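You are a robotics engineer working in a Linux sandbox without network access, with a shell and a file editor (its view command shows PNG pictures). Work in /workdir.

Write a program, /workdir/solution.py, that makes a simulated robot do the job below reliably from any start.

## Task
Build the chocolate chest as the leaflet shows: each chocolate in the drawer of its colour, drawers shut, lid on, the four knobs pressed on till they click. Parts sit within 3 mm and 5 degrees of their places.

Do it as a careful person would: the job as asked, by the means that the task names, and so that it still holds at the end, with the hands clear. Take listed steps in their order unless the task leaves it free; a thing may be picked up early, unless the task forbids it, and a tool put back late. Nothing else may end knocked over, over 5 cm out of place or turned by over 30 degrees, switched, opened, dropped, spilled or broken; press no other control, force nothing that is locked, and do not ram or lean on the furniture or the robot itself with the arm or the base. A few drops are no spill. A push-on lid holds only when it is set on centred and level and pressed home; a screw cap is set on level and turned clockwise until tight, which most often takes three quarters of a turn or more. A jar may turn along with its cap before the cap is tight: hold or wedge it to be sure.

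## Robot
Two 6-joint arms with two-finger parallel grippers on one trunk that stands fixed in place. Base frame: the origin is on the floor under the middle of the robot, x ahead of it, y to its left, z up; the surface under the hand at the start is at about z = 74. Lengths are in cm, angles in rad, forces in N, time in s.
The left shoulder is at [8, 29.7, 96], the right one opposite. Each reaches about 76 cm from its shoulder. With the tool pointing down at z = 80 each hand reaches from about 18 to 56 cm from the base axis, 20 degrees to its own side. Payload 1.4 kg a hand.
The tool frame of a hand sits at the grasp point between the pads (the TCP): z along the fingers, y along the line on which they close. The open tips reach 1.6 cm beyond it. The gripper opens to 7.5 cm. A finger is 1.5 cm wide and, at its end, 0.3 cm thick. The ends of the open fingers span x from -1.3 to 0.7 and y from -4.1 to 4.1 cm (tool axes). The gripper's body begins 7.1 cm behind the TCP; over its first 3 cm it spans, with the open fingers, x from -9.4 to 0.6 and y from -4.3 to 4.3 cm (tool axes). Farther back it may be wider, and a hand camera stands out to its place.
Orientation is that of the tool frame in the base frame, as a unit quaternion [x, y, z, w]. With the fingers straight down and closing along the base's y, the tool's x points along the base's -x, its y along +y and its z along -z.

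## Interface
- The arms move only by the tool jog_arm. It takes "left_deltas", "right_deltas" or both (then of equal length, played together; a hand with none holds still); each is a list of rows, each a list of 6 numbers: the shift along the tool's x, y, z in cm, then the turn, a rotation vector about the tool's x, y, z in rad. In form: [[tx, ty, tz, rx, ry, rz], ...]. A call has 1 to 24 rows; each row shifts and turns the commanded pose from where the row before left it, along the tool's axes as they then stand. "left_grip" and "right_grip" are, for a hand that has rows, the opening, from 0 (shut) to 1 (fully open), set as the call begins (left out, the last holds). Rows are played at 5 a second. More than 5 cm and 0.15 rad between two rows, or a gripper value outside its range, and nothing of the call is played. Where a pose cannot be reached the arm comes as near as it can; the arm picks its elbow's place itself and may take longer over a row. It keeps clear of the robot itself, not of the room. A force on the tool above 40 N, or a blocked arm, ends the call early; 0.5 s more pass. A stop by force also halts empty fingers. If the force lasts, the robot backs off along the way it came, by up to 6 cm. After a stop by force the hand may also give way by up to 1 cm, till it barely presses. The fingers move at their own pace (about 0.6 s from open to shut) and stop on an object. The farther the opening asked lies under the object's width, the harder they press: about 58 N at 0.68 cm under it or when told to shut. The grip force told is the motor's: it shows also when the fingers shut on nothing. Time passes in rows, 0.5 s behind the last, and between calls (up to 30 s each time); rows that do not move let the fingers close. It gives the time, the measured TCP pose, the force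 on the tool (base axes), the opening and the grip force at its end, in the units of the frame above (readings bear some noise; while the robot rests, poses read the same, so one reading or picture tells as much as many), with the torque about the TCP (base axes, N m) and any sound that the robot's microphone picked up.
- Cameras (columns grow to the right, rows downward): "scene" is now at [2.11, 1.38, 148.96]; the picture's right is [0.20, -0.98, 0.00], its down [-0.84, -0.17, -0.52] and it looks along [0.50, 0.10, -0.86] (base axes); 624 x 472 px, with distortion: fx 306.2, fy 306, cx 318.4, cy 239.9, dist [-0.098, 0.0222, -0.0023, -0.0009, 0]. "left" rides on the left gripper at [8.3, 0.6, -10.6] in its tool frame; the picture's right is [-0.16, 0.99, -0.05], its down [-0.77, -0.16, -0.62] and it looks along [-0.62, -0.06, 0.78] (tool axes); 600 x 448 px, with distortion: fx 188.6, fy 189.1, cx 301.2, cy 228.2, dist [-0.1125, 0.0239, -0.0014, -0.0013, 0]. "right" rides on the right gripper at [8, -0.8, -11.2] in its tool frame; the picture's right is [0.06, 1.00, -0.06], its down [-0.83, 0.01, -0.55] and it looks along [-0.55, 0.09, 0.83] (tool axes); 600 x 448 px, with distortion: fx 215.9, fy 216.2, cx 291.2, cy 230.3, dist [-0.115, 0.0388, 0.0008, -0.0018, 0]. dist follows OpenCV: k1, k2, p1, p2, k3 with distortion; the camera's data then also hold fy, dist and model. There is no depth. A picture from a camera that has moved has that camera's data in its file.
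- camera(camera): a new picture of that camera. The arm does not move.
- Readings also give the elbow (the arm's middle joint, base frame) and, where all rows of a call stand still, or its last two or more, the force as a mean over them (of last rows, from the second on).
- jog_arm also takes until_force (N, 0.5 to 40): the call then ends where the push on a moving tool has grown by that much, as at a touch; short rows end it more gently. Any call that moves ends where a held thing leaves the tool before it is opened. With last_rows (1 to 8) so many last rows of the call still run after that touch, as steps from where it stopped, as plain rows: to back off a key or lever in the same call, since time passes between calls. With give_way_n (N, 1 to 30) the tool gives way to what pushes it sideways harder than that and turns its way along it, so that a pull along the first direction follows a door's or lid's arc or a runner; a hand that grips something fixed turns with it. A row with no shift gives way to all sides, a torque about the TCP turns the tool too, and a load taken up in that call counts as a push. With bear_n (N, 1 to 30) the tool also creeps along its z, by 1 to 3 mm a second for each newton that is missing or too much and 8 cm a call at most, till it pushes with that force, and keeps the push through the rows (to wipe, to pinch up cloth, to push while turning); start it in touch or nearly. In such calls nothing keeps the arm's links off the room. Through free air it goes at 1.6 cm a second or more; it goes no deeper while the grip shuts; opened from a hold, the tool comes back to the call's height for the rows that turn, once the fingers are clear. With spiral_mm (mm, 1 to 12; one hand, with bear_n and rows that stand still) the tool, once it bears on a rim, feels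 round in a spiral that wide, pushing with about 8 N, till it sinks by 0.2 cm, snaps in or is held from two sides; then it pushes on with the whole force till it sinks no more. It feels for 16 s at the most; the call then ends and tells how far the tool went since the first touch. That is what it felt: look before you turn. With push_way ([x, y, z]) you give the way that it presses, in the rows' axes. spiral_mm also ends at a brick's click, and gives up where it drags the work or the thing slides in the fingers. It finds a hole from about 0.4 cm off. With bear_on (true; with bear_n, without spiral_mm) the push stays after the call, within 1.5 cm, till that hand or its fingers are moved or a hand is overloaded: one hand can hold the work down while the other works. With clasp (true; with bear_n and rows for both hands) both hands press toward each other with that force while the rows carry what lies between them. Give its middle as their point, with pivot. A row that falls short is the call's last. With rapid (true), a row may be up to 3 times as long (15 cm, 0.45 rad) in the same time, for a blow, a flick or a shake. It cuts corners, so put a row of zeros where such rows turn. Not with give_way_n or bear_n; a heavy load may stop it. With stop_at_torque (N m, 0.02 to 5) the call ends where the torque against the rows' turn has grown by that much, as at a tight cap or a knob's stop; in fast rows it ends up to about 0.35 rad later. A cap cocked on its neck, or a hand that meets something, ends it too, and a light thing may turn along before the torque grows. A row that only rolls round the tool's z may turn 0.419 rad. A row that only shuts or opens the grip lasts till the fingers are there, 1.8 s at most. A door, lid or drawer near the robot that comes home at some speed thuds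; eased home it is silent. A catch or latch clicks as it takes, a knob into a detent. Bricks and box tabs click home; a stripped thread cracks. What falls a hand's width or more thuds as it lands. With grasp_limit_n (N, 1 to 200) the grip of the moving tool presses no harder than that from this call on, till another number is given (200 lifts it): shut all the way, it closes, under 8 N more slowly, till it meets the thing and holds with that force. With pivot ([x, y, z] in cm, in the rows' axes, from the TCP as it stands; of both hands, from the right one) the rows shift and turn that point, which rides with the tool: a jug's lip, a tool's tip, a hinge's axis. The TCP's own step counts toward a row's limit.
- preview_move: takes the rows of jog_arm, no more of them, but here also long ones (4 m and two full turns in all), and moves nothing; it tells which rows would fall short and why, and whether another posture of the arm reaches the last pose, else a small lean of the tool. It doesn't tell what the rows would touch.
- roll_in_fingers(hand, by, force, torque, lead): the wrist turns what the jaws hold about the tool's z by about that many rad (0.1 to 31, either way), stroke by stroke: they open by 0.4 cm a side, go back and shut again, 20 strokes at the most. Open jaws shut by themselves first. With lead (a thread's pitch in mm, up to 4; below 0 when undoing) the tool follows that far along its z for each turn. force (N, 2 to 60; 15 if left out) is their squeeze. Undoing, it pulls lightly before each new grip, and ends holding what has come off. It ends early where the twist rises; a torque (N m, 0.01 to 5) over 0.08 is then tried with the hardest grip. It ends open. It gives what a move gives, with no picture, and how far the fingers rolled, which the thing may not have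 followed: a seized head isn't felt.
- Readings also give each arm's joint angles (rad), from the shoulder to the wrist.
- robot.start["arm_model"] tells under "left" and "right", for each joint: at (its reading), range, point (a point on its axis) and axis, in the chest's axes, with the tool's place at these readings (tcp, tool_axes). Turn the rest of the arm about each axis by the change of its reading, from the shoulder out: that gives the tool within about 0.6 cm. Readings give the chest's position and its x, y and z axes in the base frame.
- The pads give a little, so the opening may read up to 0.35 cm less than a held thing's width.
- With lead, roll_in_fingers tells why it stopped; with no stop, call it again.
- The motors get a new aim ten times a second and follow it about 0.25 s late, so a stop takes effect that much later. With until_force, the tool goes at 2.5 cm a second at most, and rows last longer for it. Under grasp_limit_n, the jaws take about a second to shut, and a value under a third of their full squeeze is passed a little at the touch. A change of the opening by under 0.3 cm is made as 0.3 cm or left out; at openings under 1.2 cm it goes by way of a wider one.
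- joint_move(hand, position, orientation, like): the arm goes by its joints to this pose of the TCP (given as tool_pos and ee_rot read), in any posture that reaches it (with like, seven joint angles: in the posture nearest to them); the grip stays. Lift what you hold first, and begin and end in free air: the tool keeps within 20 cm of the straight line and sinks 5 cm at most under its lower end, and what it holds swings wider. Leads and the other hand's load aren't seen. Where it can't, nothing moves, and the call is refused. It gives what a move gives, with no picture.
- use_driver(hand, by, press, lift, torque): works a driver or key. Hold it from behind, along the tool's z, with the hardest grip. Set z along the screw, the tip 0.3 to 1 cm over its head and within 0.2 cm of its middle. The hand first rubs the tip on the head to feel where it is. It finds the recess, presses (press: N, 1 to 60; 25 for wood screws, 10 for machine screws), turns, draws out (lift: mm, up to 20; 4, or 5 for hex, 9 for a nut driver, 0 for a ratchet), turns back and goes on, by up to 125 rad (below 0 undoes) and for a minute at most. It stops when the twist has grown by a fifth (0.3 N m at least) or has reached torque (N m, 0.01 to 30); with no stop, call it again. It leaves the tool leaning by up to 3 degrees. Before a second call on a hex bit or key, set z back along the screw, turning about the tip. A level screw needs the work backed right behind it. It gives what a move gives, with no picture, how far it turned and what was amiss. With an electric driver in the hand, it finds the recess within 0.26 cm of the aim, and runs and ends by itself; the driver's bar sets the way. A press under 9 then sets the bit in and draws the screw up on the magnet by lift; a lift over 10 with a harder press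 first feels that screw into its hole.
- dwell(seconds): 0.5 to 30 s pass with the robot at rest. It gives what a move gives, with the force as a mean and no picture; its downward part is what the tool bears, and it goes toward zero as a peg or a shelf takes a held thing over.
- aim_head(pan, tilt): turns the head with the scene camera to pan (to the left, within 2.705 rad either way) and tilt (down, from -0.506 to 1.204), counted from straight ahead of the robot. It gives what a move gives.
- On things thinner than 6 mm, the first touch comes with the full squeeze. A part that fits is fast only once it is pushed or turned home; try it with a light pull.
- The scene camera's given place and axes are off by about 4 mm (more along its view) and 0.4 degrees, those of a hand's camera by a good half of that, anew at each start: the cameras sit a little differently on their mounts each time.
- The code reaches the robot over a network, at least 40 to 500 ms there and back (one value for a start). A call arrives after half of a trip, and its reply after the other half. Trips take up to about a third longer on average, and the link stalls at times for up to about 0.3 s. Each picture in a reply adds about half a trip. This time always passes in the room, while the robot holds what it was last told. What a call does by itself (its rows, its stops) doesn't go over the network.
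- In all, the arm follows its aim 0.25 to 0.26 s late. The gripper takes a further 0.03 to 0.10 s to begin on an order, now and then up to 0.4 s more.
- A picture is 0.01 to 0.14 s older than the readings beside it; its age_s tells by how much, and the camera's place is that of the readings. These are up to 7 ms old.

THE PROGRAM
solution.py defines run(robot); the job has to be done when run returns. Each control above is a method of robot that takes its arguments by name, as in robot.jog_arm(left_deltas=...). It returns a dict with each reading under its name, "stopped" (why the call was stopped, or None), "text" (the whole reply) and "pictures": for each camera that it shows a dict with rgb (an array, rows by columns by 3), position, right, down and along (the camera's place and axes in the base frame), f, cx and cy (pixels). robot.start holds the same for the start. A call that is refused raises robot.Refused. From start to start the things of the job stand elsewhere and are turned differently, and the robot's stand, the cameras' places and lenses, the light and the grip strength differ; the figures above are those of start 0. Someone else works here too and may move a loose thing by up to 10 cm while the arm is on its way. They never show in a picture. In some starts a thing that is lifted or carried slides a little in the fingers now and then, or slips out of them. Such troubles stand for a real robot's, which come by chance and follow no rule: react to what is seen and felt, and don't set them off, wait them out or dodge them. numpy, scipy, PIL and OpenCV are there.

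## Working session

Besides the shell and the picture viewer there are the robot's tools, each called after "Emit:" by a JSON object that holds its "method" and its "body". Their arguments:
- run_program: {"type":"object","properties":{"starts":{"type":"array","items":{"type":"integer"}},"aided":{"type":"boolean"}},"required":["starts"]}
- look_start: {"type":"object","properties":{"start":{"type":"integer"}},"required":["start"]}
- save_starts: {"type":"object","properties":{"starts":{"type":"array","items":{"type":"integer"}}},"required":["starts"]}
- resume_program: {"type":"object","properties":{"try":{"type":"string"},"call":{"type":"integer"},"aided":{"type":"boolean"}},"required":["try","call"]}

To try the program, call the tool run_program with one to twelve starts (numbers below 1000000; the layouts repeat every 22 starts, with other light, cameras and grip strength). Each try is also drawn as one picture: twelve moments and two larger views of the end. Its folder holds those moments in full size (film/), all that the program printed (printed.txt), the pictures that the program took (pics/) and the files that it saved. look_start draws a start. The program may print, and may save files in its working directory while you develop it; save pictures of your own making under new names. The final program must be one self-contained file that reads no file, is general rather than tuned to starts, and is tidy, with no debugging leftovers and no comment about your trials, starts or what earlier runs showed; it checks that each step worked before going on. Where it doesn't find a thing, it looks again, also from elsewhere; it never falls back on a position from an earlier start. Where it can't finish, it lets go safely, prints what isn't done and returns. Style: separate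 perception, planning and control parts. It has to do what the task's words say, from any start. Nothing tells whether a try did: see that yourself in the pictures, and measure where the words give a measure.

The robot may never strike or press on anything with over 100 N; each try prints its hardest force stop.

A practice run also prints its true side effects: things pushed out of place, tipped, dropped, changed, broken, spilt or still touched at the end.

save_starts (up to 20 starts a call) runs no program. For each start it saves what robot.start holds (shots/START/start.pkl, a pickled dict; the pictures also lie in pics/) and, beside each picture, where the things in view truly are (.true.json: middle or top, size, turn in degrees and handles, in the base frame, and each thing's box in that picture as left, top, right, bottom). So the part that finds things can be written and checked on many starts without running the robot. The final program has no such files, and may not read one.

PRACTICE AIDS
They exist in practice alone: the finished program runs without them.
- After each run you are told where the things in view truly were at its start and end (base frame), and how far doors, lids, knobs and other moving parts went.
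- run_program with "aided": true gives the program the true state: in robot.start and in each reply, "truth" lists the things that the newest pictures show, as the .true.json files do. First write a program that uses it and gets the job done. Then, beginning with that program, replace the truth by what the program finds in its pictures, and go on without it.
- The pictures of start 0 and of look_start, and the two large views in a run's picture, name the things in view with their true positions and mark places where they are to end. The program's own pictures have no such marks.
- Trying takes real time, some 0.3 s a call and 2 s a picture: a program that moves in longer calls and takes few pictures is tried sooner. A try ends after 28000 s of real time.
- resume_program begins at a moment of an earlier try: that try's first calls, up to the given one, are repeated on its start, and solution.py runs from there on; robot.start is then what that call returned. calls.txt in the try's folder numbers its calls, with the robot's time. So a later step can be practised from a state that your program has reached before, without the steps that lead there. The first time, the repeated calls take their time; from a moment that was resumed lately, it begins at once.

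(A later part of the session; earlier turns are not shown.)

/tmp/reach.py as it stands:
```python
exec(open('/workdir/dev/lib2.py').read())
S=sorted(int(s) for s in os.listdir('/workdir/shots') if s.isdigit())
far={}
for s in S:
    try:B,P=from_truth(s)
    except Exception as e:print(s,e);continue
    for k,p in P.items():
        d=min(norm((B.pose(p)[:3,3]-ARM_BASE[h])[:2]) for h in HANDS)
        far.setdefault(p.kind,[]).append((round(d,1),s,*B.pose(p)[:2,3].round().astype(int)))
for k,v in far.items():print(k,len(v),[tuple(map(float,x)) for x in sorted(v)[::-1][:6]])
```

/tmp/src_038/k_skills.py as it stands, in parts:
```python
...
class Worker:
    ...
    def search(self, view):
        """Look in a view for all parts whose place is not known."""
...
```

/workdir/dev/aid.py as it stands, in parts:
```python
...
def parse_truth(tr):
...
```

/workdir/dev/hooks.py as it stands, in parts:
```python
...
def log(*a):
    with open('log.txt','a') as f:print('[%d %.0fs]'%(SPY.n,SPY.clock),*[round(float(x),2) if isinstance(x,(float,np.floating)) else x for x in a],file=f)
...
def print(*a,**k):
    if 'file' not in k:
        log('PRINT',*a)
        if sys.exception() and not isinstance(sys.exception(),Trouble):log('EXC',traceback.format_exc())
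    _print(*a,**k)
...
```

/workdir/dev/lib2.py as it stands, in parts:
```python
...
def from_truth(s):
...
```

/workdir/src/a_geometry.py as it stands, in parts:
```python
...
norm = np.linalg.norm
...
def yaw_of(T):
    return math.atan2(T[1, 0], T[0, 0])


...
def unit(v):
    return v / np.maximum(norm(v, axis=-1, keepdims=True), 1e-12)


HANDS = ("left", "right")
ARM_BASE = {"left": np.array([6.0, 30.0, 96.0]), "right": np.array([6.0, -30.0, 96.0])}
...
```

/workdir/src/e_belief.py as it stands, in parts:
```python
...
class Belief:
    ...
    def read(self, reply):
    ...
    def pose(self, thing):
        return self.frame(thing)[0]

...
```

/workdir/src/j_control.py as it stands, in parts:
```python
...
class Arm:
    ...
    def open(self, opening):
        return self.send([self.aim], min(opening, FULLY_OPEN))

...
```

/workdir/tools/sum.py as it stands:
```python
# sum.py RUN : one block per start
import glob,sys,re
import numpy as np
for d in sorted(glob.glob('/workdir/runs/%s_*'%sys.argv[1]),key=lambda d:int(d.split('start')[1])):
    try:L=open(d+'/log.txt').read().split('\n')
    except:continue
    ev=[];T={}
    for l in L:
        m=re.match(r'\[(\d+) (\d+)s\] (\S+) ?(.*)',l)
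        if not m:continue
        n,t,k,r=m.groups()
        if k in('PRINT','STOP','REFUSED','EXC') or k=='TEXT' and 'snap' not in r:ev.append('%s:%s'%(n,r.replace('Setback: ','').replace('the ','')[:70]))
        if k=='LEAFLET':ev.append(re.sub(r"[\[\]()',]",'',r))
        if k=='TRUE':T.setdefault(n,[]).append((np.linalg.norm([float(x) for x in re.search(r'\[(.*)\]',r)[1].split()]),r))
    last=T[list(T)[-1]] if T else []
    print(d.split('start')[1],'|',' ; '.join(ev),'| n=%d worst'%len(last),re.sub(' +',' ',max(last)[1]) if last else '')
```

```bash
cd /workdir; python3 /tmp/reach.py; python3 tools/sum.py 046 | cut -c1-700
```

```text
carcass 68 [(59.4, 302.0, 60.0, -4.0), (59.4, 16.0, 60.0, -4.0), (54.9, 98.0, 57.0, 10.0), (54.9, 76.0, 57.0, 10.0), (54.9, 54.0, 57.0, 10.0), (54.9, 10.0, 57.0, 10.0)]
divider 66 [(60.9, 44.0, 64.0, 48.0), (60.9, 22.0, 64.0, 48.0), (60.9, 0.0, 64.0, 48.0), (60.6, 301.0, 66.0, 36.0), (60.6, 15.0, 66.0, 36.0), (60.3, 136.0, 65.0, 43.0)]
stand 66 [(60.9, 44.0, 64.0, 48.0), (60.9, 22.0, 64.0, 48.0), (60.9, 0.0, 64.0, 48.0), (60.6, 301.0, 66.0, 36.0), (60.6, 15.0, 66.0, 36.0), (60.3, 136.0, 65.0, 43.0)]
shelf 68 [(51.9, 44.0, 51.0, 56.0), (51.9, 22.0, 51.0, 56.0), (51.9, 0.0, 51.0, 56.0), (44.6, 98.0, 42.0, 56.0), (44.5, 76.0, 42.0, 56.0), (44.5, 54.0, 42.0, 56.0)]
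lid 68 [(54.7, 304.0, 52.0, -1.0), (54.7, 18.0, 52.0, -1.0), (54.0, 300.0, 59.0, -18.0), (54.0, 14.0, 59.0, -18.0), (52.8, 25.0, 54.0, -7.0), (52.8, 3.0, 54.0, -7.0)]
drawer 272 [(66.4, 6.0, 71.0, 16.0), (64.4, 305.0, 69.0, 15.0), (64.4, 19.0, 69.0, 15.0), (63.3, 302.0, 66.0, 10.0), (63.2, 16.0, 66.0, 10.0), (61.1, 136.0, 66.0, 19.0)]
chocolate 269 [(70.4, 98.0, 70.0, -1.0), (70.4, 76.0, 70.0, -1.0), (70.4, 54.0, 70.0, -1.0), (70.4, 10.0, 70.0, -1.0), (70.3, 95.0, 72.0, -6.0), (70.3, 73.0, 72.0, -6.0)]
knob 271 [(66.9, 305.0, 69.0, 8.0), (66.9, 19.0, 69.0, 8.0), (64.8, 44.0, 70.0, 20.0), (64.8, 22.0, 70.0, 20.0), (64.8, 0.0, 70.0, 20.0), (63.7, 300.0, 64.0, 4.0)]
44 | rpgb 0.7 prgb 0.37 ; 919:DONE | n=15 worst blue chocolate [0.8 1.6 2. ] 0
45 | rgbp 0.83 grbp 0.41 ; 146:chest has been moved. ; 514:red chocolate does not go in. ; 874:blue chocolate does not go in. ; 923:hand does not get to blue chocolate. ; 941:hand does not get to blue chocolate. ; 958:hand does not get to blue chocolate. ; 978:hand does not get to blue chocolate. ; 978:too many setbacks in one step | n=1 worst purple chocolate [ 1.9 -0.6 0.3] 0
46 | bgpr 0.54 gbpr 0.29 ; 529:shelf does not go in. ; 595:chest is not where it was. ; 638:chest is not where it was. ; 1292:DONE | n=15 worst red chocolate [ 0.3 -2. 1.2] 0
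47 | rpgb 0.46 prgb 0.27 ; 101:stopped in row 1 (left hand): held thing left tool; commanded pose is  ; 102:divider has slipped out. ; 486:red chocolate does not sit right. ; 502:red drawer is not in hand. ; 556:red chocolate had fallen into a drawer. ; 1179:DONE | n=15 worst green chocolate [-0.3 2.1 1.2] 0
48 | rpgb 0.23 prgb 0.16 ; 110:there is no way to grasp divider. ; 114:there is no way to grasp divider. ; 115:there is no way to grasp divider. ; 116:there is no way to grasp divider. ; 117:there is no way to grasp divider. ; 117:too many setbacks in one step | n=0 worst 
49 | gbpr 0.59 gbrp 0.32 ; 363:green chocolate does not sit right. ; 411:green chocolate had fallen into a drawer. ; 763:hand does not get to purple chocolate. ; 772:hand does not get to purple chocolate. ; 1102:DONE | n=14 worst purple chocolate [ 0.9 -0.5 1.6] 0
50 | rpgb 0.45 prgb 0.27 ; 81:stopped in row 2 (right hand): held thing left tool; commanded pose is ; 82:blue chocolate has slipped out. ; 1134:DONE | n=16 worst green chocolate [0.4 2.3 1.1] 0
51 | gprb 0.81 gpbr 0.38 ; 508:there is no way to grasp blue chocolate. ; 520:there is no way to grasp blue chocolate. ; 532:there is no way to grasp blue chocolate. ; 544:there is no way to grasp blue chocolate. ; 556:there is no way to grasp blue chocolate. ; 556:too many setbacks in one step | n=1 worst red drawer [-0.4 -0.4 1.3] 90
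52 | grbp 0.83 grpb 0.39 ; 174:fingers have missed divider. ; 553:stopped in row 7 (left hand): held thing left tool; commanded pose is  ; 554:red chocolate has slipped out. ; 619:red chocolate had fallen into a drawer. ; 667:red chocolate does not come to hand. ; 701:red chocolate does not come to hand. ; 1171:purple chocolate does not go in. ; 1292:stopped in row 6 (right hand): held thing left tool; commanded pose is ; 1293:lid has slipped out. ; 1470:stopped in row 6 (left hand): held thing left tool; commanded pose is  ; 1471:knob has slipped out. ; 1604:DONE | n=12 worst knob [ 1.4 -0.4 0.5] 90
53 | gprb 0.58 pgrb 0.31 ; 135:stopped in row 7 (left hand): held thing left tool; commanded pose is  ; 136:divider has slipped out. ; 166:divider has not stayed in its seat. ; 187:there is no way to grasp divider. ; 207:there is no way to grasp divider. ; 248:there is no way to grasp divider. ; 248:too many setbacks in one step | n=0 worst 
54 | bgpr 0.43 bgrp 0.26 ; 345:there is no way to grasp green chocolate. ; 357:there is no way to grasp green chocolate. ; 369:there is no way to grasp green chocolate. ; 381:there is no way to grasp green chocolate. ; 393:there is no way to grasp green chocolate. ; 393:too many setbacks in one step | n=1 worst blue drawer [-0. 0.5 0.8] 90
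```

```bash
cd /workdir; head -c 5000 runs/046_start48/log.txt; ls shots/48/pics; cat tools/lg.sh
```

```text
[6 9s] LEAFLET [('rpgb', 0.23), ('prgb', 0.16)]
[8 11s] SURVEY missing ['shelf'] wall [ 0.47 -0.88 -0.   22.44] off []
[12 22s] look l [ 14.3 -10.7  -7.2   1.8  -2.1  -3.6] 8
[15 26s] look l [ 2.  -0.4 -1.4 -0.   0.2  0. ] 7
[18 31s] look l [ 0.4 -2.3 -1.2 -0.  -0.2  0.3] 8
[21 35s] look l [-0.4 -1.1  0.4  0.   0.1  0. ] 8
[24 40s] look l [-0.2 -0.1 -1.  -0.1 -0.   0.1] 8
[30 54s] look r [-0.2  2.9  7.   4.5 -0.4  0.1] 8
[33 59s] look r [0.2 0.3 1.3 0.2 0.2 0.5] 7
[36 63s] look r [ 0.3 -1.7  0.2  0.   0.1  0.2] 8
[39 68s] look r [ 0.8 -1.  -0.1 -0.5 -0.  -0.2] 7
[42 73s] look r [ 0.9 -1.   1.2 -0.2 -0.3 -0.1] 7
[42 73s] 0.97 74.46
[43 74s] CHECKPOINT -1
[43 74s] PICK lid right round [0.   0.   2.15] 0 0 at [ 47.1 -12.7   0. ] 113 up [0. 0. 1.]
[46 81s] look r [ 0.9 -0.1 -0.4  0.2  0.   0. ] 4 | lid 1 0.99 0.93 1.00 [ 0. -0.  0.  0.  0.  0.]
[48 83s] look r [ 0.2  0.2 -0.2  0.1 -0.  -0.1] 3 | lid 1 0.95 0.94 0.98 [-0. -0.  0.  0.  0.  0.]
[49 85s]   glide r True left [ 0.4  0.9  1.2 -0.7 -0.5  0.3] aim-q [ 1 16  3 -5  3  7] way [ 0  1  1 -1  1  1] dq [  3   0  -6   5 -16  -1] q2 -0.24
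[50 86s] gap 3.34 of 3.49 55.8
[51 88s]   glide r True left [ 0.7  0.4  1.4 -0.2  0.2 -0. ] aim-q [  1 -21  -6   4   0   0] way [ 0 -1 -1  1  0  0] dq [-2 -3  1 -3  0 -1] q2 -0.27
[52 88s] look r [-0.1  0.1  0.1 -0.   0.1 -0. ] 3 | lid 1 0.88 0.95 0.92 [-0.2  0.1  0.2 -0.3  0.5 -0.1]
[52 88s] SETDOWN lid [ 38. -26.] 0 [0. 0. 1.]
[55 94s] look r [ 0.8  0.3 -0.3 -0.   0.2  0.2] 4 | lid 1 0.91 0.94 0.92 [ 0.  -0.  -0.   0.1  0.   0.1]
[56 96s]   glide r True left [-0.3 -0.4  0.3 -0.2  0.3 -0.2] aim-q [-4 11  4 -4  0 -9] way [-1  1  1 -1  0 -1] dq [ 7 -3  0  1 -4 -8] q2 0.50
[57 97s]   glide r True left [ 0.1 -0.3 -0.7  0.   0.5  0.5] aim-q [-2 14 -2 -7 -1 -6] way [ 0  1  0 -1  0 -1] dq [ 6 -3  4 -8 -4  5] q2 0.50
[59 100s]   glide r True left [ 0.8 -0.9 -0.4  0.2  0.2 -0. ] aim-q [ -2 -12  -6   0  -1  -1] way [ 0 -1 -1  1  0  0] dq [-1  1  1 -7  1  0] q2 0.46
[60 100s] look r [ 4.8  1.   0.4 -0.1  0.2  0.1] 5 | lid 1 0.86 0.95 0.99 [-5.6 -5.4  0.   0.  -0.   0.3]
[62 106s] PICK knob left round [0.   0.   1.65] 20 0 at [45.3  1.   0. ] 0 up [0. 0. 1.]
[66 114s] look l [-0.9  0.7 -0.4  0.   0.  -0.1] 8 | knob 1 0.93 0.99 1.00 [-0.4  0.1  0.   0.   0.   3.3]
[68 116s] look l [ 0.1  0.2  0.  -0.2  0.   0. ] 7 | knob 1 0.93 0.99 1.00 [ 0.2  0.2  0.   0.   0.  -1.8]
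[69 118s]   glide l True left [ 3.8  0.9  1.4  0.4  0.9 -0.1] aim-q [ -1  14  -3 -12  -6  -4] way [ 0  1  0 -1 -1 -1] dq [-3 -6 -1 -7 13  2] q2 -0.15
[70 120s]   glide l nudge left [-2.3 -0.2 -0.5  0.6 -0.4 -0.4] aim-q [ 1 17  1 10 -2  4] way [0 1 0 1 0 1] dq [-2  1  0  5 11 -3] q2 -0.15
[71 122s]   glide l nudge left [ 1.1  0.5  0.8  0.5  0.3 -0.4] aim-q [-1 14 -1  7  1  0] way [0 1 0 1 0 0] dq [-4 -3 -1 -2 12 -3] q2 -0.15
[72 123s] gap 1.56 of 1.65 55.7
[73 124s]   glide l True left [1.9 0.4 1.  0.  0.2 0.4] aim-q [ -3 -19 -12  10   2  -5] way [ 0 -1 -1  1  0 -1] dq [ 0  1 -6  2  2  7] q2 -0.17
[74 124s] look l [-0.5  0.6 -0.2 -0.1 -0.  -0. ] 8 | knob 1 0.97 1.00 0.96 [ 0.4 -0.3  0.2 -0.1  0.1 -0. ]
[74 124s] SETDOWN knob [36. 20.] 0 [0. 0. 1.]
[77 129s] look l [ 0.1  0.   0.  -0.   0.1 -0.1] 4 | knob 1 0.96 1.00 0.96 [ 0.3 -0.1 -0.3  0.2  0.1 -0. ]
[78 130s]   glide l True left [ 0.  -0.5  0.5 -0.6  0.2  0.7] aim-q [ 3  6  6 -6  0 -5] way [ 0  1  1 -1  0 -1] dq [  9  -3   1   1 -12   4] q2 0.79
[79 132s]   glide l True left [-1.6 -0.3 -1.2 -0.5 -0.1  0.1] aim-q [ 4 14 -2 -5  2  6] way [ 1  1  0 -1  0  1] dq [  4   4   3  -5 -10  -5] q2 0.79
[81 134s]   glide l True left [ 1.7 -0.3  0.3 -0.1 -0.  -0.1] aim-q [  4 -15   1   1   0   1] way [ 1 -1  0  1  0  0] dq [-2  4 -9  6 -2 -2] q2 0.79
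[82 134s] look l [-0.2 -0.6 -0.5  0.   0.1  0.1] 4 | knob 1 1.00 1.00 1.00 [ 0.3 -0.2  0.   0.   0.   0. ]
[84 141s] PICK carcass right wall [-6.31  1.    7.9 ] 42 0 at [ 67.4 -10.    0. ] -28 up [0. 0. 1.]
[88 149s] look r [ 0.6 -0.2 -1.3  0.2 -0.   0.2] 6 | carcass 1 0.93 0.99 0.86 [0.5 0.1 0.  0.  0.  0. ]
[92 152s] look r [ 0.7 -0.1 -0.6  0.2  0.   0.1] 6 | carcass 1 0.91 0.99 0.88 [0.2 0.1 0.  0.  0.  0. ]
[93 154s]   glide r True left [ 2.3  0.6  1.5  0.  -0.2  0.3] aim-q [ 4 16 -6 -2  1 -2] way [ 1  1  0 -1  0 -1] dq [ -3   2 -17  19  -2   6] q2 -0.52
[94 156s]   glide r nudge left [ 0.7 -0.2  0.4  0.2 -0.3 -0.1] aim-q [ 1 15  0  1  1  5] way [0 1 0 0 0 1] dq [ -2   5 -16  18  -1   1] q2 -0.52
[95 157s] gap 0.27 of 0.31 55.9
[96 159s]   glide r True left [10.8  5.   4.4 -1.2  1.6  1.1] aim-q [  1 -35  -8 -15  -1   1] way [ 0 -1 -1  1  0  0] dq [ -1 -13   0 -23   0   0] q2 -0.57
[97 159s] look r [ 0.6 -0.9 -0.3  0.2 -0.   0.1] 5 | carcass 1 0.95 0.98 0.94 [-0.   1.4  0.5  0.2 -0.   0. ]
[97 159s] SETDOWN carcass [42. -2.] -132 [0. 0. 1.]
[102 168s] look r [ 0.6 -0.6 -0.4 -0.1  0.1  0.2] 7 | carcass 1 0.91 0.93 0.94 [-0.   0.1 -0.1  0.  -0.   0. ]
[103 170s]   glide r True left [ 3.  -1.1  2.6  0.6  1.3 -0.1] aim-q [  1   3  11 -10 -11  10] way [ 0  1  1 -1 -1  1] dq [  4 -11   8  -6 000_left.json
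000_left.png
000_left.true.json
000_right.json
000_right.png
000_right.true.json
000_scene.json
000_scene.png
000_scene.true.json
#!/bin/bash
# lg.sh RUN from to [g]
if [ -d /workdir/runs/$1 ]; then f=/workdir/runs/$1/log.txt; else f=$(ls -d /workdir/runs/$1* | head -1)/log.txt; fi
awk -v a=$2 -v b=$3 '{n=substr($1,2)+0} n>=a&&n<=b' $f | if [ "$4" = g ]; then cat; elif [ "$4" = s ]; then grep -v ' glide \| look '; else grep -v ' glide '; fi | sed -E 's/ [0-9]+s\]/]/; s/-0\.( |\])/0\1/g; s/([0-9])\.( |\])/\1\2/g; s/  */ /g; s/\[ /[/g; s/ \]/]/g; s/chocolate/choc/g' | cut -c1-200
```

View /workdir/shots/48/pics/000_scene.png

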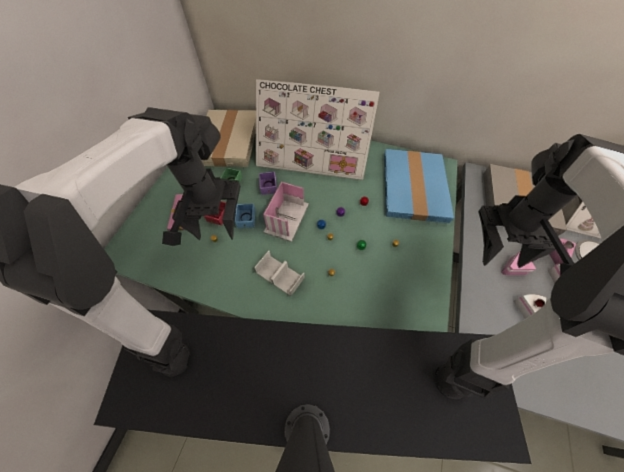

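```bash
cd /workdir; ls runs/046_start48 runs/046_start48/pics | head -30; python3 - <<'E'
import json,glob
for s in (4,26,48,70):
    t=json.load(open('/workdir/shots/%d/pics/000_scene.true.json'%s));t=t.get('things',t) if isinstance(t,dict) else t
    print(s,[(x['name'][:12],x['centre']) for x in t][:6], json.load(open('/workdir/shots/%d/pics/000_scene.json'%s))['position'])
E
head -c 1500 runs/046_start48/printed.txt
```

```text
runs/046_start48:
calls.txt
film
film.png
log.txt
ov
pics
printed.txt
solution.py

runs/046_start48/pics:
000_left.json
000_left.png
000_right.json
000_right.png
000_scene.json
000_scene.png
007_scene.json
007_scene.png
009_scene.json
009_scene.png
014_left.json
014_left.png
018_left.json
018_left.png
022_left.json
022_left.png
025_left.json
025_left.png
029_left.json
4 [('chest carcas', [52.6, 11.1, 79.3]), ('gold divider', [64.8, 43.4, 77.1]), ('white shelf ', [32.1, 10.7, 76.6]), ('gold bow lid', [52.7, 46.5, 76.3]), ('red paper dr', [52.1, 34.4, 76.3]), ('red foil cho', [61.2, -14.9, 75.8])] [1.9, 0.65, 148.66]
26 [('chest carcas', [52.6, 11.1, 79.3]), ('gold divider', [64.8, 43.4, 77.1]), ('white shelf ', [32.1, 10.7, 76.6]), ('gold bow lid', [52.7, 46.5, 76.3]), ('red paper dr', [52.1, 34.4, 76.3]), ('red foil cho', [61.2, -14.9, 75.8])] [2.03, 1.06, 148.84]
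48 [('chest carcas', [52.6, 11.1, 79.3]), ('gold divider', [64.8, 43.4, 77.1]), ('white shelf ', [32.1, 10.7, 76.6]), ('gold bow lid', [52.7, 46.5, 76.3]), ('red paper dr', [52.1, 34.4, 76.3]), ('red foil cho', [61.2, -14.9, 75.8])] [2.12, 0.44, 148.86]
70 [('chest carcas', [52.6, 11.1, 79.3]), ('white shelf ', [32.1, 10.7, 76.6]), ('gold bow lid', [52.7, 46.5, 76.3]), ('red paper dr', [52.1, 34.4, 76.3]), ('red foil cho', [61.2, -14.9, 75.8]), ('purple paper', [65.9, 19.2, 76.3])] [2.23, 2.86, 149.61]
Setback: there is no way to grasp the divider.
Setback: there is no way to grasp the divider.
Setback: there is no way to grasp the divider.
Setback: there is no way to grasp the divider.
Setback: there is no way to grasp the divider.
too many setbacks in one step
cpu 14 calls 117
```

```bash
cd /workdir; python3 - <<'E'
import cv2,numpy as np,json
a=[cv2.imread('runs/046_start48/pics/%s_scene.png'%k) for k in ('000','007')]
cv2.imwrite('/tmp/a.png',np.hstack(a))
for k in ('000','007','009'):print(json.load(open('runs/046_start48/pics/%s_scene.json'%k)))
print(json.load(open('shots/48/pics/000_scene.json')))
E
head -12 runs/046_start48/calls.txt | cut -c1-200; python3 - <<'E'
import pickle
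for s in (4,48,70):
    st=pickle.load(open('/workdir/shots/%d/start.pkl'%s,'rb'))
    print(s,{k:v for k,v in st.items() if 'chest' in k or 'head' in k or 'joint' in k or 'tool_pos' in k})
E
```

```text
{'position': [2.01, -2.57, 149.24], 'right': [-0.3629, -0.9318, 0.0], 'down': [-0.7794, 0.3035, -0.5481], 'along': [0.5108, -0.1989, -0.8364], 'f': 269.3, 'cx': 309.6, 'cy': 240.6, 'fy': 269.3, 'dist': [-0.0588, 0.0136, -0.0009, 0.0021, 0], 'model': 'radial', 'age_s': 0.103}
{'position': [2.52, 1.8, 149.54], 'right': [0.2456, -0.9694, 0.0], 'down': [-0.7886, -0.1998, -0.5816], 'along': [0.5638, 0.1428, -0.8135], 'f': 269.3, 'cx': 309.6, 'cy': 240.6, 'fy': 269.3, 'dist': [-0.0588, 0.0136, -0.0009, 0.0021, 0], 'model': 'radial', 'age_s': 0.13}
{'position': [2.52, 1.8, 149.54], 'right': [0.2456, -0.9694, 0.0], 'down': [-0.7886, -0.1998, -0.5816], 'along': [0.5638, 0.1429, -0.8135], 'f': 269.3, 'cx': 309.6, 'cy': 240.6, 'fy': 269.3, 'dist': [-0.0588, 0.0136, -0.0009, 0.0021, 0], 'model': 'radial', 'age_s': 0.119}
{'position': [2.12, 0.44, 148.86], 'right': [0.0653, -0.9979, 0.0], 'down': [-0.8638, -0.0566, -0.5006], 'along': [0.4995, 0.0327, -0.8657], 'f': 269.3, 'cx': 309.6, 'cy': 240.6, 'fy': 269.3, 'dist': [-0.0588, 0.0136, -0.0009, 0.0021, 0], 'model': 'radial', 'age_s': 0.107}
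1 0.9 s joint_move
2 1.8 s joint_move
3 4.5 s jog_arm
4 7.7 s jog_arm
5 9.3 s aim_head
6 9.5 s camera
7 10.9 s aim_head
8 11.1 s camera
9 14.4 s joint_move
10 19.9 s jog_arm
11 21.6 s jog_arm
12 21.8 s camera
4 {'left_tool_pos': [35.34, 25.68, 97.93], 'left_joint angles': [0.122, 0.255, 0.0, 1.538, 1.344, 1.562, 0.12], 'right_tool_pos': [29.41, -41.11, 97.68], 'right_joint angles': [-0.374, 0.106, 0.0, 1.726, 1.311, 1.58, -0.374], 'chest position': [0.01, 0.0, 96.01], 'chest axes': [[1.0, -0.0004, 0.0], [0.0004, 1.0, 0.0], [0.0, 0.0, 1.0]], 'head pan, tilt': [0.099, 1.075]}
48 {'left_tool_pos': [31.5, 23.58, 97.9], 'left_joint angles': [0.206, 0.124, 0.0, 1.698, 1.316, 1.562, 0.204], 'right_tool_pos': [29.31, -41.06, 97.69], 'right_joint angles': [-0.374, 0.105, 0.0, 1.728, 1.314, 1.581, -0.372], 'chest position': [-0.01, 0.0, 96.0], 'chest axes': [[1.0, -0.0004, 0.0], [0.0004, 1.0, 0.0], [0.0, 0.0, 1.0]], 'head pan, tilt': [0.066, 1.047]}
70 {'left_tool_pos': [27.28, 19.32, 103.31], 'left_joint angles': [0.391, 0.038, 0.0, 1.574, 1.525, 1.566, 0.391], 'right_tool_pos': [29.25, -40.97, 97.7], 'right_joint angles': [-0.374, 0.103, 0.0, 1.73, 1.318, 1.578, -0.372], 'chest position': [-0.0, 0.02, 96.0], 'chest axes': [[1.0, -0.0004, 0.0], [0.0004, 1.0, 0.0], [0.0, 0.0, 1.0]], 'head pan, tilt': [0.398, 0.939]}
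```

View /tmp/a.png

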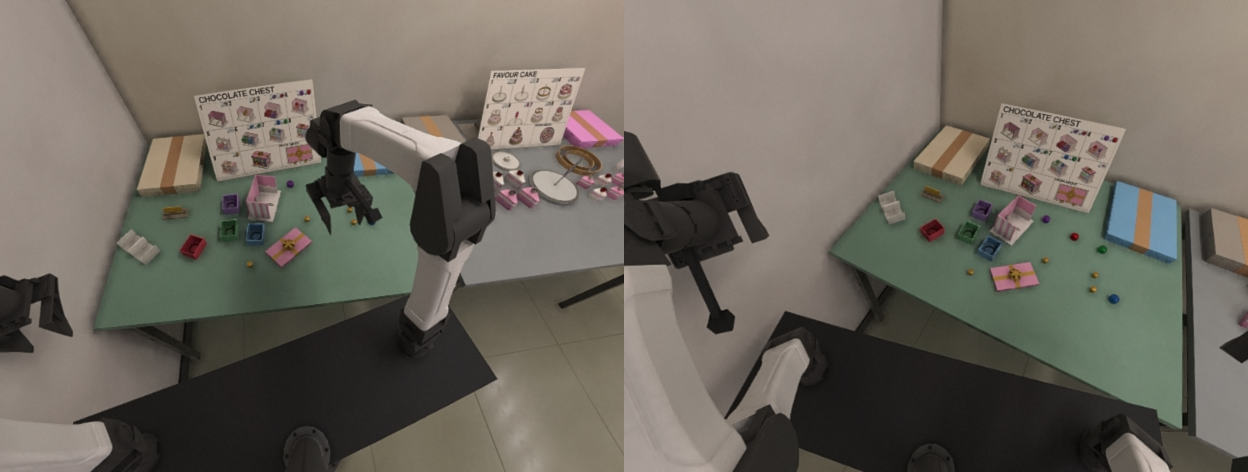

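```bash
cd /workdir; python3 - <<'E'
import glob,json,os,re,numpy as np
n=0
for d in sorted(glob.glob('runs/*_start*')):
    s=int(re.search(r'start(\d+)',d)[1]);f=d+'/pics/000_scene.json'
    w=''
    if os.path.exists(d+'/log.txt'):
        m=re.search(r'wall \[([^]]*)\]',open(d+'/log.txt').read())
        if m:w=m[1]
    if os.path.exists(f) and os.path.exists('shots/%d'%s):
        a=json.load(open(f));b=json.load(open('shots/%d/pics/000_scene.json'%s));n+=1
        if abs(np.array(a['along'])-b['along']).max()>0.02:print('DIFF',d,a['along'],b['along'],w)
    if w and abs(float(w.split()[0]))>0.1:print('wall',d,w)
print(n)
E
```

```text
wall runs/021_start2 6.31 1.   7.9 
wall runs/021_start21 -3.    3.66  7.9 
wall runs/021_start7 -6.31  1.    7.9 
wall runs/028_start2 6.31 1.   7.9 
wall runs/028_start21 -3.    3.66  7.9 
wall runs/028_start7 -6.31  1.    7.9 
wall runs/038_start1 -6.31  1.    7.9 
wall runs/038_start10 -3.    3.66  7.9 
wall runs/038_start3 -3.    3.66  7.9 
wall runs/038_start4 -6.31 -1.2   7.9 
wall runs/038_start5 -3.    3.66  7.9 
wall runs/038_start6 -3.    3.66  7.9 
wall runs/038_start8 -3.    3.66  7.9 
wall runs/038_start9  6.31 -1.2   7.9 
wall runs/039_start3  0.13 -0.99 -0.   72.34
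wall runs/039_start6 -0.12 -0.99 -0.   56.99
wall runs/040_start12  0.22 -0.98 -0.   57.82
wall runs/040_start13  0.13 -0.99 -0.   72.62
wall runs/040_start4 -0.24 -0.97 -0.   74.87
wall runs/040_start9  0.2  -0.98 -0.   66.88
wall runs/041_start14  0.21 -0.98 -0.   60.38
wall runs/041_start15 -0.26 -0.97 -0.   68.67
wall runs/042_start15 -0.26 -0.97 -0.   68.67
wall runs/043_start15 -3.    3.66  7.9 
wall runs/044_start24  0.23 -0.97 -0.   67.04
wall runs/044_start26 -0.24 -0.97 -0.   75.98
wall runs/045_start26 -0.24 -0.97 -0.   76.01
wall runs/045_start28 -0.13 -0.99 -0.   58.95
wall runs/046_start44 -0.11 -0.99 -0.   71.93
wall runs/046_start46 -0.56 -0.83 -0.   94.04
wall runs/046_start47  0.14 -0.99 -0.   70.1 
DIFF runs/046_start48 [0.5108, -0.1989, -0.8364] [0.4995, 0.0327, -0.8657]  0.47 -0.88 -0.   22.44
wall runs/046_start48  0.47 -0.88 -0.   22.44
wall runs/046_start50 -0.13 -0.99 -0.   58.12
wall runs/046_start53  0.19 -0.98 -0.   66.83
41
```

Emit:
{"method": "look_start", "body": {"start": 48}}

```text
clock: 0.0
left_tool_pos: [31.5, 23.58, 97.9]
left_ee_rot: [0.001, 1.0, -0.005, 0.001]
left_ft_force: [-0.4, 0.8, 0.0]
left_ft_torque: [0.0, 0.02, 0.0]
left_finger_gap: 7.49
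left_grasp_force: 0.1
left_joint angles: [0.206, 0.124, 0.0, 1.698, 1.316, 1.562, 0.204]
left_elbow: [11.21, 28.9, 122.2]
right_tool_pos: [29.31, -41.06, 97.69]
right_ee_rot: [0.001, 1.0, -0.004, -0.005]
right_ft_force: [-0.4, -0.3, 0.2]
right_ft_torque: [-0.01, 0.03, 0.01]
right_finger_gap: 7.49
right_grasp_force: 0.0
right_joint angles: [-0.374, 0.105, 0.0, 1.728, 1.314, 1.581, -0.372]
right_elbow: [10.4, -31.7, 122.29]
chest position: [-0.01, 0.0, 96.0]
chest axes: [[1.0, -0.0004, 0.0], [0.0004, 1.0, 0.0], [0.0, 0.0, 1.0]]
head pan, tilt: [0.066, 1.047]
pictures: runs/048_start48/pics/000_scene.png, runs/048_start48/pics/000_right.png, runs/048_start48/pics/000_left.png
```

Emit:
{"method": "save_starts", "body": {"starts": [46,47,49,50,52,53]}}

```text
shots/46: start.pkl, pics/000_scene.true.json, pics/000_right.true.json, pics/000_left.true.json
shots/47: start.pkl, pics/000_scene.true.json, pics/000_right.true.json, pics/000_left.true.json
shots/49: start.pkl, pics/000_scene.true.json, pics/000_right.true.json, pics/000_left.true.json
shots/50: start.pkl, pics/000_scene.true.json, pics/000_right.true.json, pics/000_left.true.json
shots/52: start.pkl, pics/000_scene.true.json, pics/000_right.true.json, pics/000_left.true.json
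shots/53: start.pkl, pics/000_scene.true.json, pics/000_right.true.json, pics/000_left.true.json
```

```bash
cd /workdir; python3 - <<'E'
import cv2,numpy as np,json
for s in range(44,55):
    a=json.load(open('runs/046_start%d/pics/000_scene.json'%s));b=json.load(open('shots/%d/pics/000_scene.json'%s));print(s,a['along'],b['along'])
a=[cv2.imread(f) for f in ('runs/046_start46/pics/007_scene.png','shots/46/pics/000_scene.png')]
cv2.imwrite('/tmp/a.png',np.hstack(a))
E
```

```text
44 [0.4887, 0.1202, -0.8641] [0.4887, 0.1202, -0.8641]
45 [0.5053, 0.0452, -0.8617] [0.5053, 0.0452, -0.8617]
46 [0.4503, 0.3078, -0.8382] [0.4503, 0.3078, -0.8382]
47 [0.4547, 0.198, -0.8684] [0.4547, 0.198, -0.8684]
48 [0.5108, -0.1989, -0.8364] [0.4995, 0.0327, -0.8657]
49 [0.4627, 0.1052, -0.8802] [0.4627, 0.1052, -0.8802]
50 [0.5167, 0.0362, -0.8554] [0.5167, 0.0362, -0.8554]
51 [0.5215, 0.1257, -0.8439] [0.5215, 0.1257, -0.8439]
52 [0.4782, 0.0319, -0.8777] [0.4782, 0.0319, -0.8777]
53 [0.4355, 0.2097, -0.8754] [0.4355, 0.2097, -0.8754]
54 [0.5031, 0.1123, -0.8569] [0.5031, 0.1123, -0.8569]
```

View /tmp/a.png

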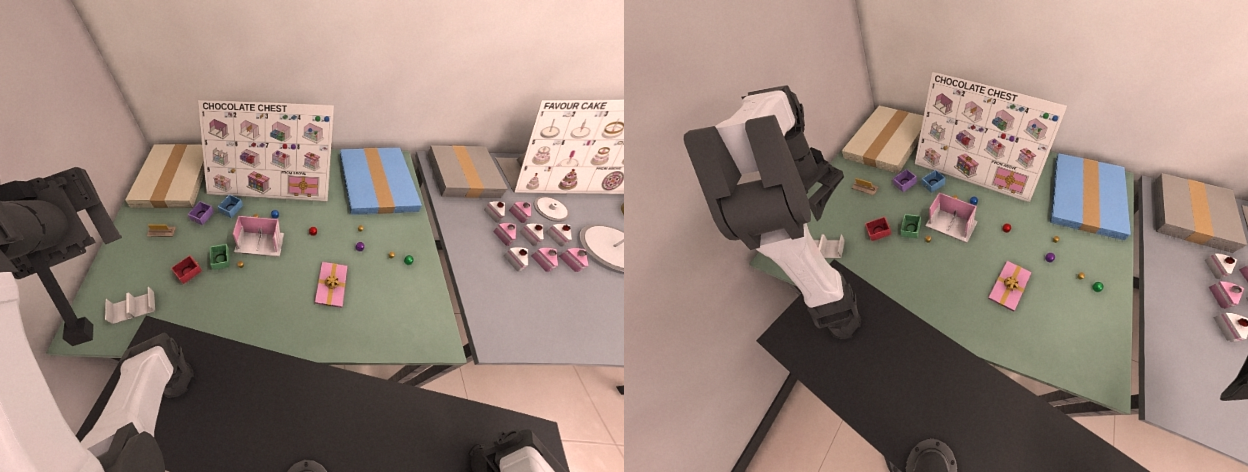

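```bash
cd /workdir; cat > /tmp/r48.py <<'E'
exec(open('/workdir/dev/lib2.py').read())
seen={}
for f in sorted(glob.glob('runs/046_start48/ov/*.pkl'))[:12]:
    d=pickle.load(open(f,'rb'))
    for k,T,t in parse_truth(d[8] or []):
        seen[k,tuple(np.round(t['centre']))]=(T,t)
for (k,_),(T,t) in seen.items():
    c=np.array(t['centre'])
    print(k,c,round(math.degrees(yaw_of(T))),'base',round(min(norm((c-ARM_BASE[h])[:2]) for h in HANDS),1),'sh3d',round(min(norm(c-(8,y,96)) for y in(29.7,-29.7)),1))
E
python3 /tmp/r48.py; sed -n 95,211p src/a_geometry.py; grep -n "def table_outline" -A42 src/g_search.py
```

```text
carcass [ 67.  -10.8  79. ] -28 base 64.0 sh3d 64.2
divider [74.6 20.4 76.9] -14 base 69.3 sh3d 69.9
shelf [63.6 32.9 76.5] -142 base 57.7 sh3d 59.0
lid [ 46.9 -13.2  76.2] 114 base 44.2 sh3d 46.7
red drawer [57.4 15.6 76.2] 51 base 53.4 sh3d 55.1
red chocolate [ 67.6 -32.5  75.7] 167 base 61.7 sh3d 63.0
purple drawer [70.9  0.5 76.2] 78 base 71.3 sh3d 72.1
purple chocolate [ 73.1 -22.6  75.7] -17 base 67.5 sh3d 68.6
green drawer [59.7  3.4 76.2] 76 base 59.9 sh3d 61.3
green chocolate [ 64.4 -41.6  75.7] -58 base 59.5 sh3d 61.1
blue drawer [54.9 -4.5 76.2] 70 base 55.1 sh3d 56.8
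blue chocolate [ 46.4 -43.3  75.7] -25 base 42.5 sh3d 45.5
knob [ 55.1 -22.7  75.5] -115 base 49.6 sh3d 51.8
knob [ 53.5 -38.3  75.5] -48 base 48.2 sh3d 50.6
knob [ 48.2 -37.2  75.5] 19 base 42.8 sh3d 45.7
knob [44.8  0.2 75.5] 95 base 48.9 sh3d 51.4
    """Carries a small twist from the frame T into the frame that T is given in."""
    A = np.zeros((6, 6))
    A[:3, :3] = A[3:, 3:] = T[:3, :3]
    A[:3, 3:] = skew(T[:3, 3]) @ T[:3, :3]
    return A


def separation(A, B):
    """Distance and angle between two poses."""
    d = untwist(inv(A) @ B)
    return norm(d[:3]), norm(d[3:])


def straight(A, B, step, turn=0.12):
    """Poses on the straight way from A (left out) to B."""
    d = untwist(inv(A) @ B)
    count = int(max(norm(d[:3]) / step, norm(d[3:]) / turn)) + 1
    return [A @ twist(d * (i + 1) / count) for i in range(count)]


def yaw_of(T):
    return math.atan2(T[1, 0], T[0, 0])


def tilt_of(T):
    return math.acos(min(1.0, max(-1.0, T[2, 2])))


def unit(v):
    return v / np.maximum(norm(v, axis=-1, keepdims=True), 1e-12)


HANDS = ("left", "right")
ARM_BASE = {"left": np.array([6.0, 30.0, 96.0]), "right": np.array([6.0, -30.0, 96.0])}
TOOL_DOWN = np.diag([-1.0, 1.0, -1.0])
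WRIST_IN_TOOL = np.array([-4.4, 0.0, -16.63])
SHOULDER_OFFSET, UPPER_ARM, FOREARM, WRIST_DROP = 2.0, 26.4, np.array([24.5, 0.0, 6.0]), 7.4
JOINT_LOW = np.array([-2.5, -1.536, -1.536, -3.106, -1.536, -2.059])
JOINT_HIGH = np.array([2.5, 2.059, 1.483, -0.035, 1.536, 2.059])


def other(hand):
    return HANDS[1 - HANDS.index(hand)]


def chain(hand, q):
    """The tool pose, and a point and the axis of each joint."""
    R0 = rot_z(q[0])
    shoulder = ARM_BASE[hand] + R0[:, 0] * SHOULDER_OFFSET
    elbow = shoulder + R0 @ rot_y(q[1])[:, 2] * UPPER_ARM
    knuckle = elbow + R0 @ rot_y(q[1] + q[2]) @ FOREARM
    R3 = R0 @ rot_y(q[1] + q[2] + q[3])
    wrist = knuckle - R3[:, 2] * WRIST_DROP
    R = R3 @ rot_x(q[4]) @ rot_z(q[5]) @ TOOL_DOWN
    points = np.array([ARM_BASE[hand], shoulder, elbow, knuckle, wrist, wrist])
    axes = np.array([Z, R0[:, 1], R0[:, 1], R0[:, 1], R3[:, 0], -R[:, 2]])
    return pose(wrist - R @ WRIST_IN_TOOL, R), points, axes


def forward(hand, q):
    return chain(hand, q)[0]


def jacobian(hand, q):
    """Shift and turn of the TCP (base axes) for a turn of each joint."""
    T, points, axes = chain(hand, q)
    return np.vstack([np.cross(axes, T[:3, 3] - points).T, axes.T])


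def read_joints(hand, reply):
    """The six joint angles, counted alike for both arms and refined by the finer tool reading."""
    sign, angles = -1 if hand == "left" else 1, reply[hand + "_joint angles"]
    q = np.array([sign * angles[0], angles[1], angles[3] - QUARTER, angles[4] - QUARTER,
                  sign * (QUARTER - angles[5]), -sign * angles[6]])
    T, told = forward(hand, q), Rotation.from_quat(reply[hand + "_ee_rot"]).as_matrix()
    weights = np.array([0.05] * 3 + [0.8] * 3)
    error = np.r_[reply[hand + "_tool_pos"] - T[:3, 3], rot_log(told @ T[:3, :3].T)] * weights
    J = jacobian(hand, q) * weights[:, None]
    return q + np.linalg.solve(J.T @ J + np.eye(6), J.T @ error)


def gravity_torques(hand, q):
    """The load of the arm's own weight on each joint, in N m."""
    T, p, axes = chain(hand, q)
    centres = np.vstack([(p[:4] + p[1:5]) / 2, p[4], apply(T, (-3.5, 0, -10))])
    weights = np.outer([0, 12.8, 9.8, 4.4, 3.9, 7.8], -Z)
    return np.array([np.cross(centres[j:] - p[j], weights[j:]).sum(axis=0) @ axes[j]
                     for j in range(6)]) / 100


def inverse(hand, T, margin=0.0):
    """Joint angles for a tool pose, or None if they are not `margin` inside their ranges."""
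    w = T[:3, 3] + T[:3, :3] @ WRIST_IN_TOOL - ARM_BASE[hand]
    q0 = math.atan2(w[1], w[0])
    M = rot_z(-q0) @ T[:3, :3] @ TOOL_DOWN
    pitch = math.atan2(M[0, 2], M[2, 2])
    x = math.hypot(w[0], w[1]) - SHOULDER_OFFSET + WRIST_DROP * math.sin(pitch)
    z = w[2] + WRIST_DROP * math.cos(pitch)
    fore = math.hypot(FOREARM[0], FOREARM[2])
    cos = (x * x + z * z - UPPER_ARM ** 2 - fore ** 2) / (2 * UPPER_ARM * fore)
    if abs(cos) > 1:
        return None
    bend = math.acos(cos)
    q1 = math.atan2(x, z) - math.atan2(fore * math.sin(bend), UPPER_ARM + fore * cos)
    q2 = bend - math.pi / 2 + math.atan2(FOREARM[2], FOREARM[0])
    q = np.array([q0, q1, q2, pitch - q1 - q2, math.asin(min(1.0, max(-1.0, -M[1, 2]))),
                  math.atan2(M[1, 0], M[1, 1])])
    return q if joint_room(q) > margin else None


def joint_room(q):
    return min((q - JOINT_LOW).min(), (JOINT_HIGH - q).min())


def tool_axes(heading, pitch=0.0, roll=0.0):
    """Fingers down, camera looking toward `heading`; `pitch` swings the fingers ahead."""
    return rot_z(heading) @ rot_x(roll) @ rot_y(-pitch) @ TOOL_DOWN
32:def table_outline(view):
33-    """The corners of the green table top, as far as the view shows it."""
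34-    green = view.colour_map(COLOUR["table"], 1) * view.lens.valid[::2, ::2] > 0.6
35-    green = cv2.morphologyEx(green.astype("u1"), cv2.MORPH_OPEN, np.ones((3, 3), "u1"))
36-    brightness = view.hsv[::2, ::2, 2]
37-    green &= brightness > 0.55 * (brightness * green).sum() / (green.sum() + 1)
38-    _, labels, stats, _ = cv2.connectedComponentsWithStats(green)
39-    areas = stats[1:, cv2.CC_STAT_AREA]
40-    large = np.isin(labels, 1 + np.nonzero(areas > areas.sum() / 20)[0])
41-    spots = on_level(view, np.argwhere(large)[:, ::-1] * 2, 0)[:, :2]
42-    spots = np.vstack([spots[norm(spots - WORK_AREA.mean(axis=0), axis=1) < 70], WORK_AREA])
43-    return cv2.convexHull(spots.astype("f4"))
44-
45-
46-def side_wall(outline):
47-    """The plane, facing the robot, of the wall along the table's left edge."""
48-    sideways = min((rot_z(yaw)[:, 1] for yaw in np.linspace(-0.6, 0.6, 121)),
49-                   key=lambda way: np.ptp(outline @ way[:2]))
50-    return np.append(-sideways, (outline @ sideways[:2]).max() - 1.0)
51-
52-
53-def inside(outline, point):
54-    return cv2.pointPolygonTest(outline, (float(point[0]), float(point[1])), True)
55-
56-
57-def blobs(view, colour, placed, join=0):
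58-    """Middles and areas of the patches of a colour that no known body accounts for."""
59-    known = np.zeros(view.image.shape[:2], "u1")
60-    for shape, T, scale in placed:
61-        for piece in shape.solids:
62-            if piece.colour == colour or piece.colour >= COLOUR["wood"]:
63-                corners = apply(T, piece.corners * scale)
64-                if (corners[:, 2] > NEAR).sum() > 2:
65-                    pixels = view.lens.project(corners[corners[:, 2] > NEAR])
66-                    cv2.fillConvexPoly(known, cv2.convexHull(pixels.round().astype("i4")), 1)
67-    mask = (view.colour_map(colour) > 0.5) & view.lens.valid
68-    mask = (mask & (cv2.dilate(known, np.ones((3, 3), "u1")) == 0)).astype("u1")
69-    mask = cv2.morphologyEx(mask, cv2.MORPH_CLOSE if join > 0 else cv2.MORPH_OPEN,
70-                            np.ones((abs(join) + 1,) * 2, "u1"))
71-    _, _, stats, middles = cv2.connectedComponentsWithStats(mask)
72-    return middles[1:], stats[1:, cv2.CC_STAT_AREA]
73-
74-
```

```bash
cd /workdir; cat > /tmp/dv.py <<'E'
exec(open('/workdir/dev/lib2.py').read())
for s in range(22):
    B,P=from_truth(s)
    if 'divider' not in P:print(s,'none');continue
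    T=B.pose(P['divider']);o=[]
    for h in HANDS:
        d=(T[:3,3]-ARM_BASE[h])[:2];a=math.degrees(math.acos(abs(unit(d)@T[:2,1])));o+=[round(norm(d),1),round(a)]
    C=B.pose(P['carcass'])
    print(s,T[:2,3].round(),round(math.degrees(yaw_of(T))),o,'carcass',C[:2,3].round(),round(math.degrees(yaw_of(C))))
t=json.load(open('/workdir/shots/0/pics/000_scene.true.json'));t=t.get('things',t) if isinstance(t,dict) else t
print([(x['name'],x['centre']) for x in t if 'drawer' not in x['name'] and 'choc' not in x['name'] and 'knob' not in x['name']])
E
python3 /tmp/dv.py; sed -n 1,31p src/g_search.py
```

```text
0 [64. 48.] -6 [np.float64(60.9), 67, np.float64(97.4), 31] carcass [51.  8.] 124
1 [56. 41.] 0 [np.float64(51.6), 77, np.float64(87.3), 35] carcass [52.  8.] -99
2 [46. 62.] 13 [np.float64(50.8), 64, np.float64(100.0), 36] carcass [49. 29.] -82
3 [50. 61.] 8 [np.float64(53.7), 63, np.float64(101.0), 34] carcass [51. 16.] 40
4 [65. 43.] -14 [np.float64(60.3), 63, np.float64(94.0), 25] carcass [53. 11.] -16
5 [59. 48.] -5 [np.float64(55.6), 66, np.float64(94.1), 29] carcass [36. 15.] -139
6 [59. 32.] -7 [np.float64(52.8), 80, np.float64(81.8), 33] carcass [54. -4.] -174
7 [56. 45.] 6 [np.float64(51.9), 80, np.float64(89.8), 40] carcass [52.  2.] -84
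8 [55. 37.] -2 [np.float64(49.6), 80, np.float64(83.0), 34] carcass [ 51. -15.] -117
9 [44. 60.] 12 [np.float64(48.9), 64, np.float64(98.0), 35] carcass [24. 39.] -24
10 [52. 55.] 5 [np.float64(52.3), 67, np.float64(96.4), 34] carcass [57. 10.] 129
11 [62. 40.] -5 [np.float64(57.2), 75, np.float64(89.8), 34] carcass [39. 17.] -106
12 [48. 52.] 13 [np.float64(47.3), 75, np.float64(92.2), 40] carcass [46. 18.] -79
13 [45. 60.] 8 [np.float64(49.3), 61, np.float64(98.0), 32] carcass [48. 23.] 129
14 [45. 55.] 12 [np.float64(46.0), 70, np.float64(93.2), 37] carcass [55. 23.] 16
15 [66. 36.] -15 [np.float64(60.6), 69, np.float64(89.3), 27] carcass [45.  6.] 135
16 [58. 38.] -1 [np.float64(52.4), 81, np.float64(85.1), 37] carcass [60. -4.] 121
17 [54. 60.] 5 [np.float64(56.2), 63, np.float64(101.6), 33] carcass [42. 21.] -100
18 [49. 55.] 3 [np.float64(50.2), 63, np.float64(95.6), 30] carcass [56. 19.] -111
19 [55. 47.] 8 [np.float64(52.4), 79, np.float64(91.8), 41] carcass [50. 13.] -41
20 [60. 48.] -9 [np.float64(56.9), 62, np.float64(95.1), 25] carcass [33. 10.] -94
21 [56. 47.] -4 [np.float64(52.9), 67, np.float64(91.8), 29] carcass [49. 12.] -117
[('chest carcass', [50.6, 8.3, 78.6]), ('gold divider', [64.2, 48.1, 76.4]), ('white shelf insert', [51.2, 55.6, 75.9]), ('gold bow lid', [52.1, -21.5, 75.6])]


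# =============================================================================
# Perception 4: finding parts anywhere on the table, and reading the leaflet
# =============================================================================

def resting(shape, R, scale):
    """The pose over the table's origin in which the shape, turned by R, just touches it."""
    middle = R @ shape.middle * scale
    lowest = (shape.skin @ R[2]).min() * scale if R[2, 2] < 0.9999 else 0
    return pose((-middle[0], -middle[1], -lowest), R)


def come_to_rest(belief, part, T):
    """The pose on the table into which a part settles when it is let go at T."""
    face = max([UPRIGHT, *TIPPED[part.kind], *(R @ rot_z(math.pi) for R in TIPPED[part.kind])],
               key=lambda R: R[2] @ T[2, :3])[2]
    up = T[:3, :3] @ face
    R = rot_exp(unit(np.cross(up, Z)) * math.acos(min(up[2], 1.0))) @ T[:3, :3]
    middle = apply(T, part.shape.middle * belief.scale)
    return shifted(resting(part.shape, R, belief.scale), (*middle[:2], belief.table))


def on_level(view, pixels, height):
    """Where the pixels' rays meet the level `height` above the table."""
    camera = view.camera()[0]
    rays = view.lens.rays(pixels) @ camera[:3, :3].T
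    drop = view.belief.table + height - camera[2, 3]
    return camera[:3, 3] + rays * drop / np.minimum(rays[..., 2:], -1e-3)
```

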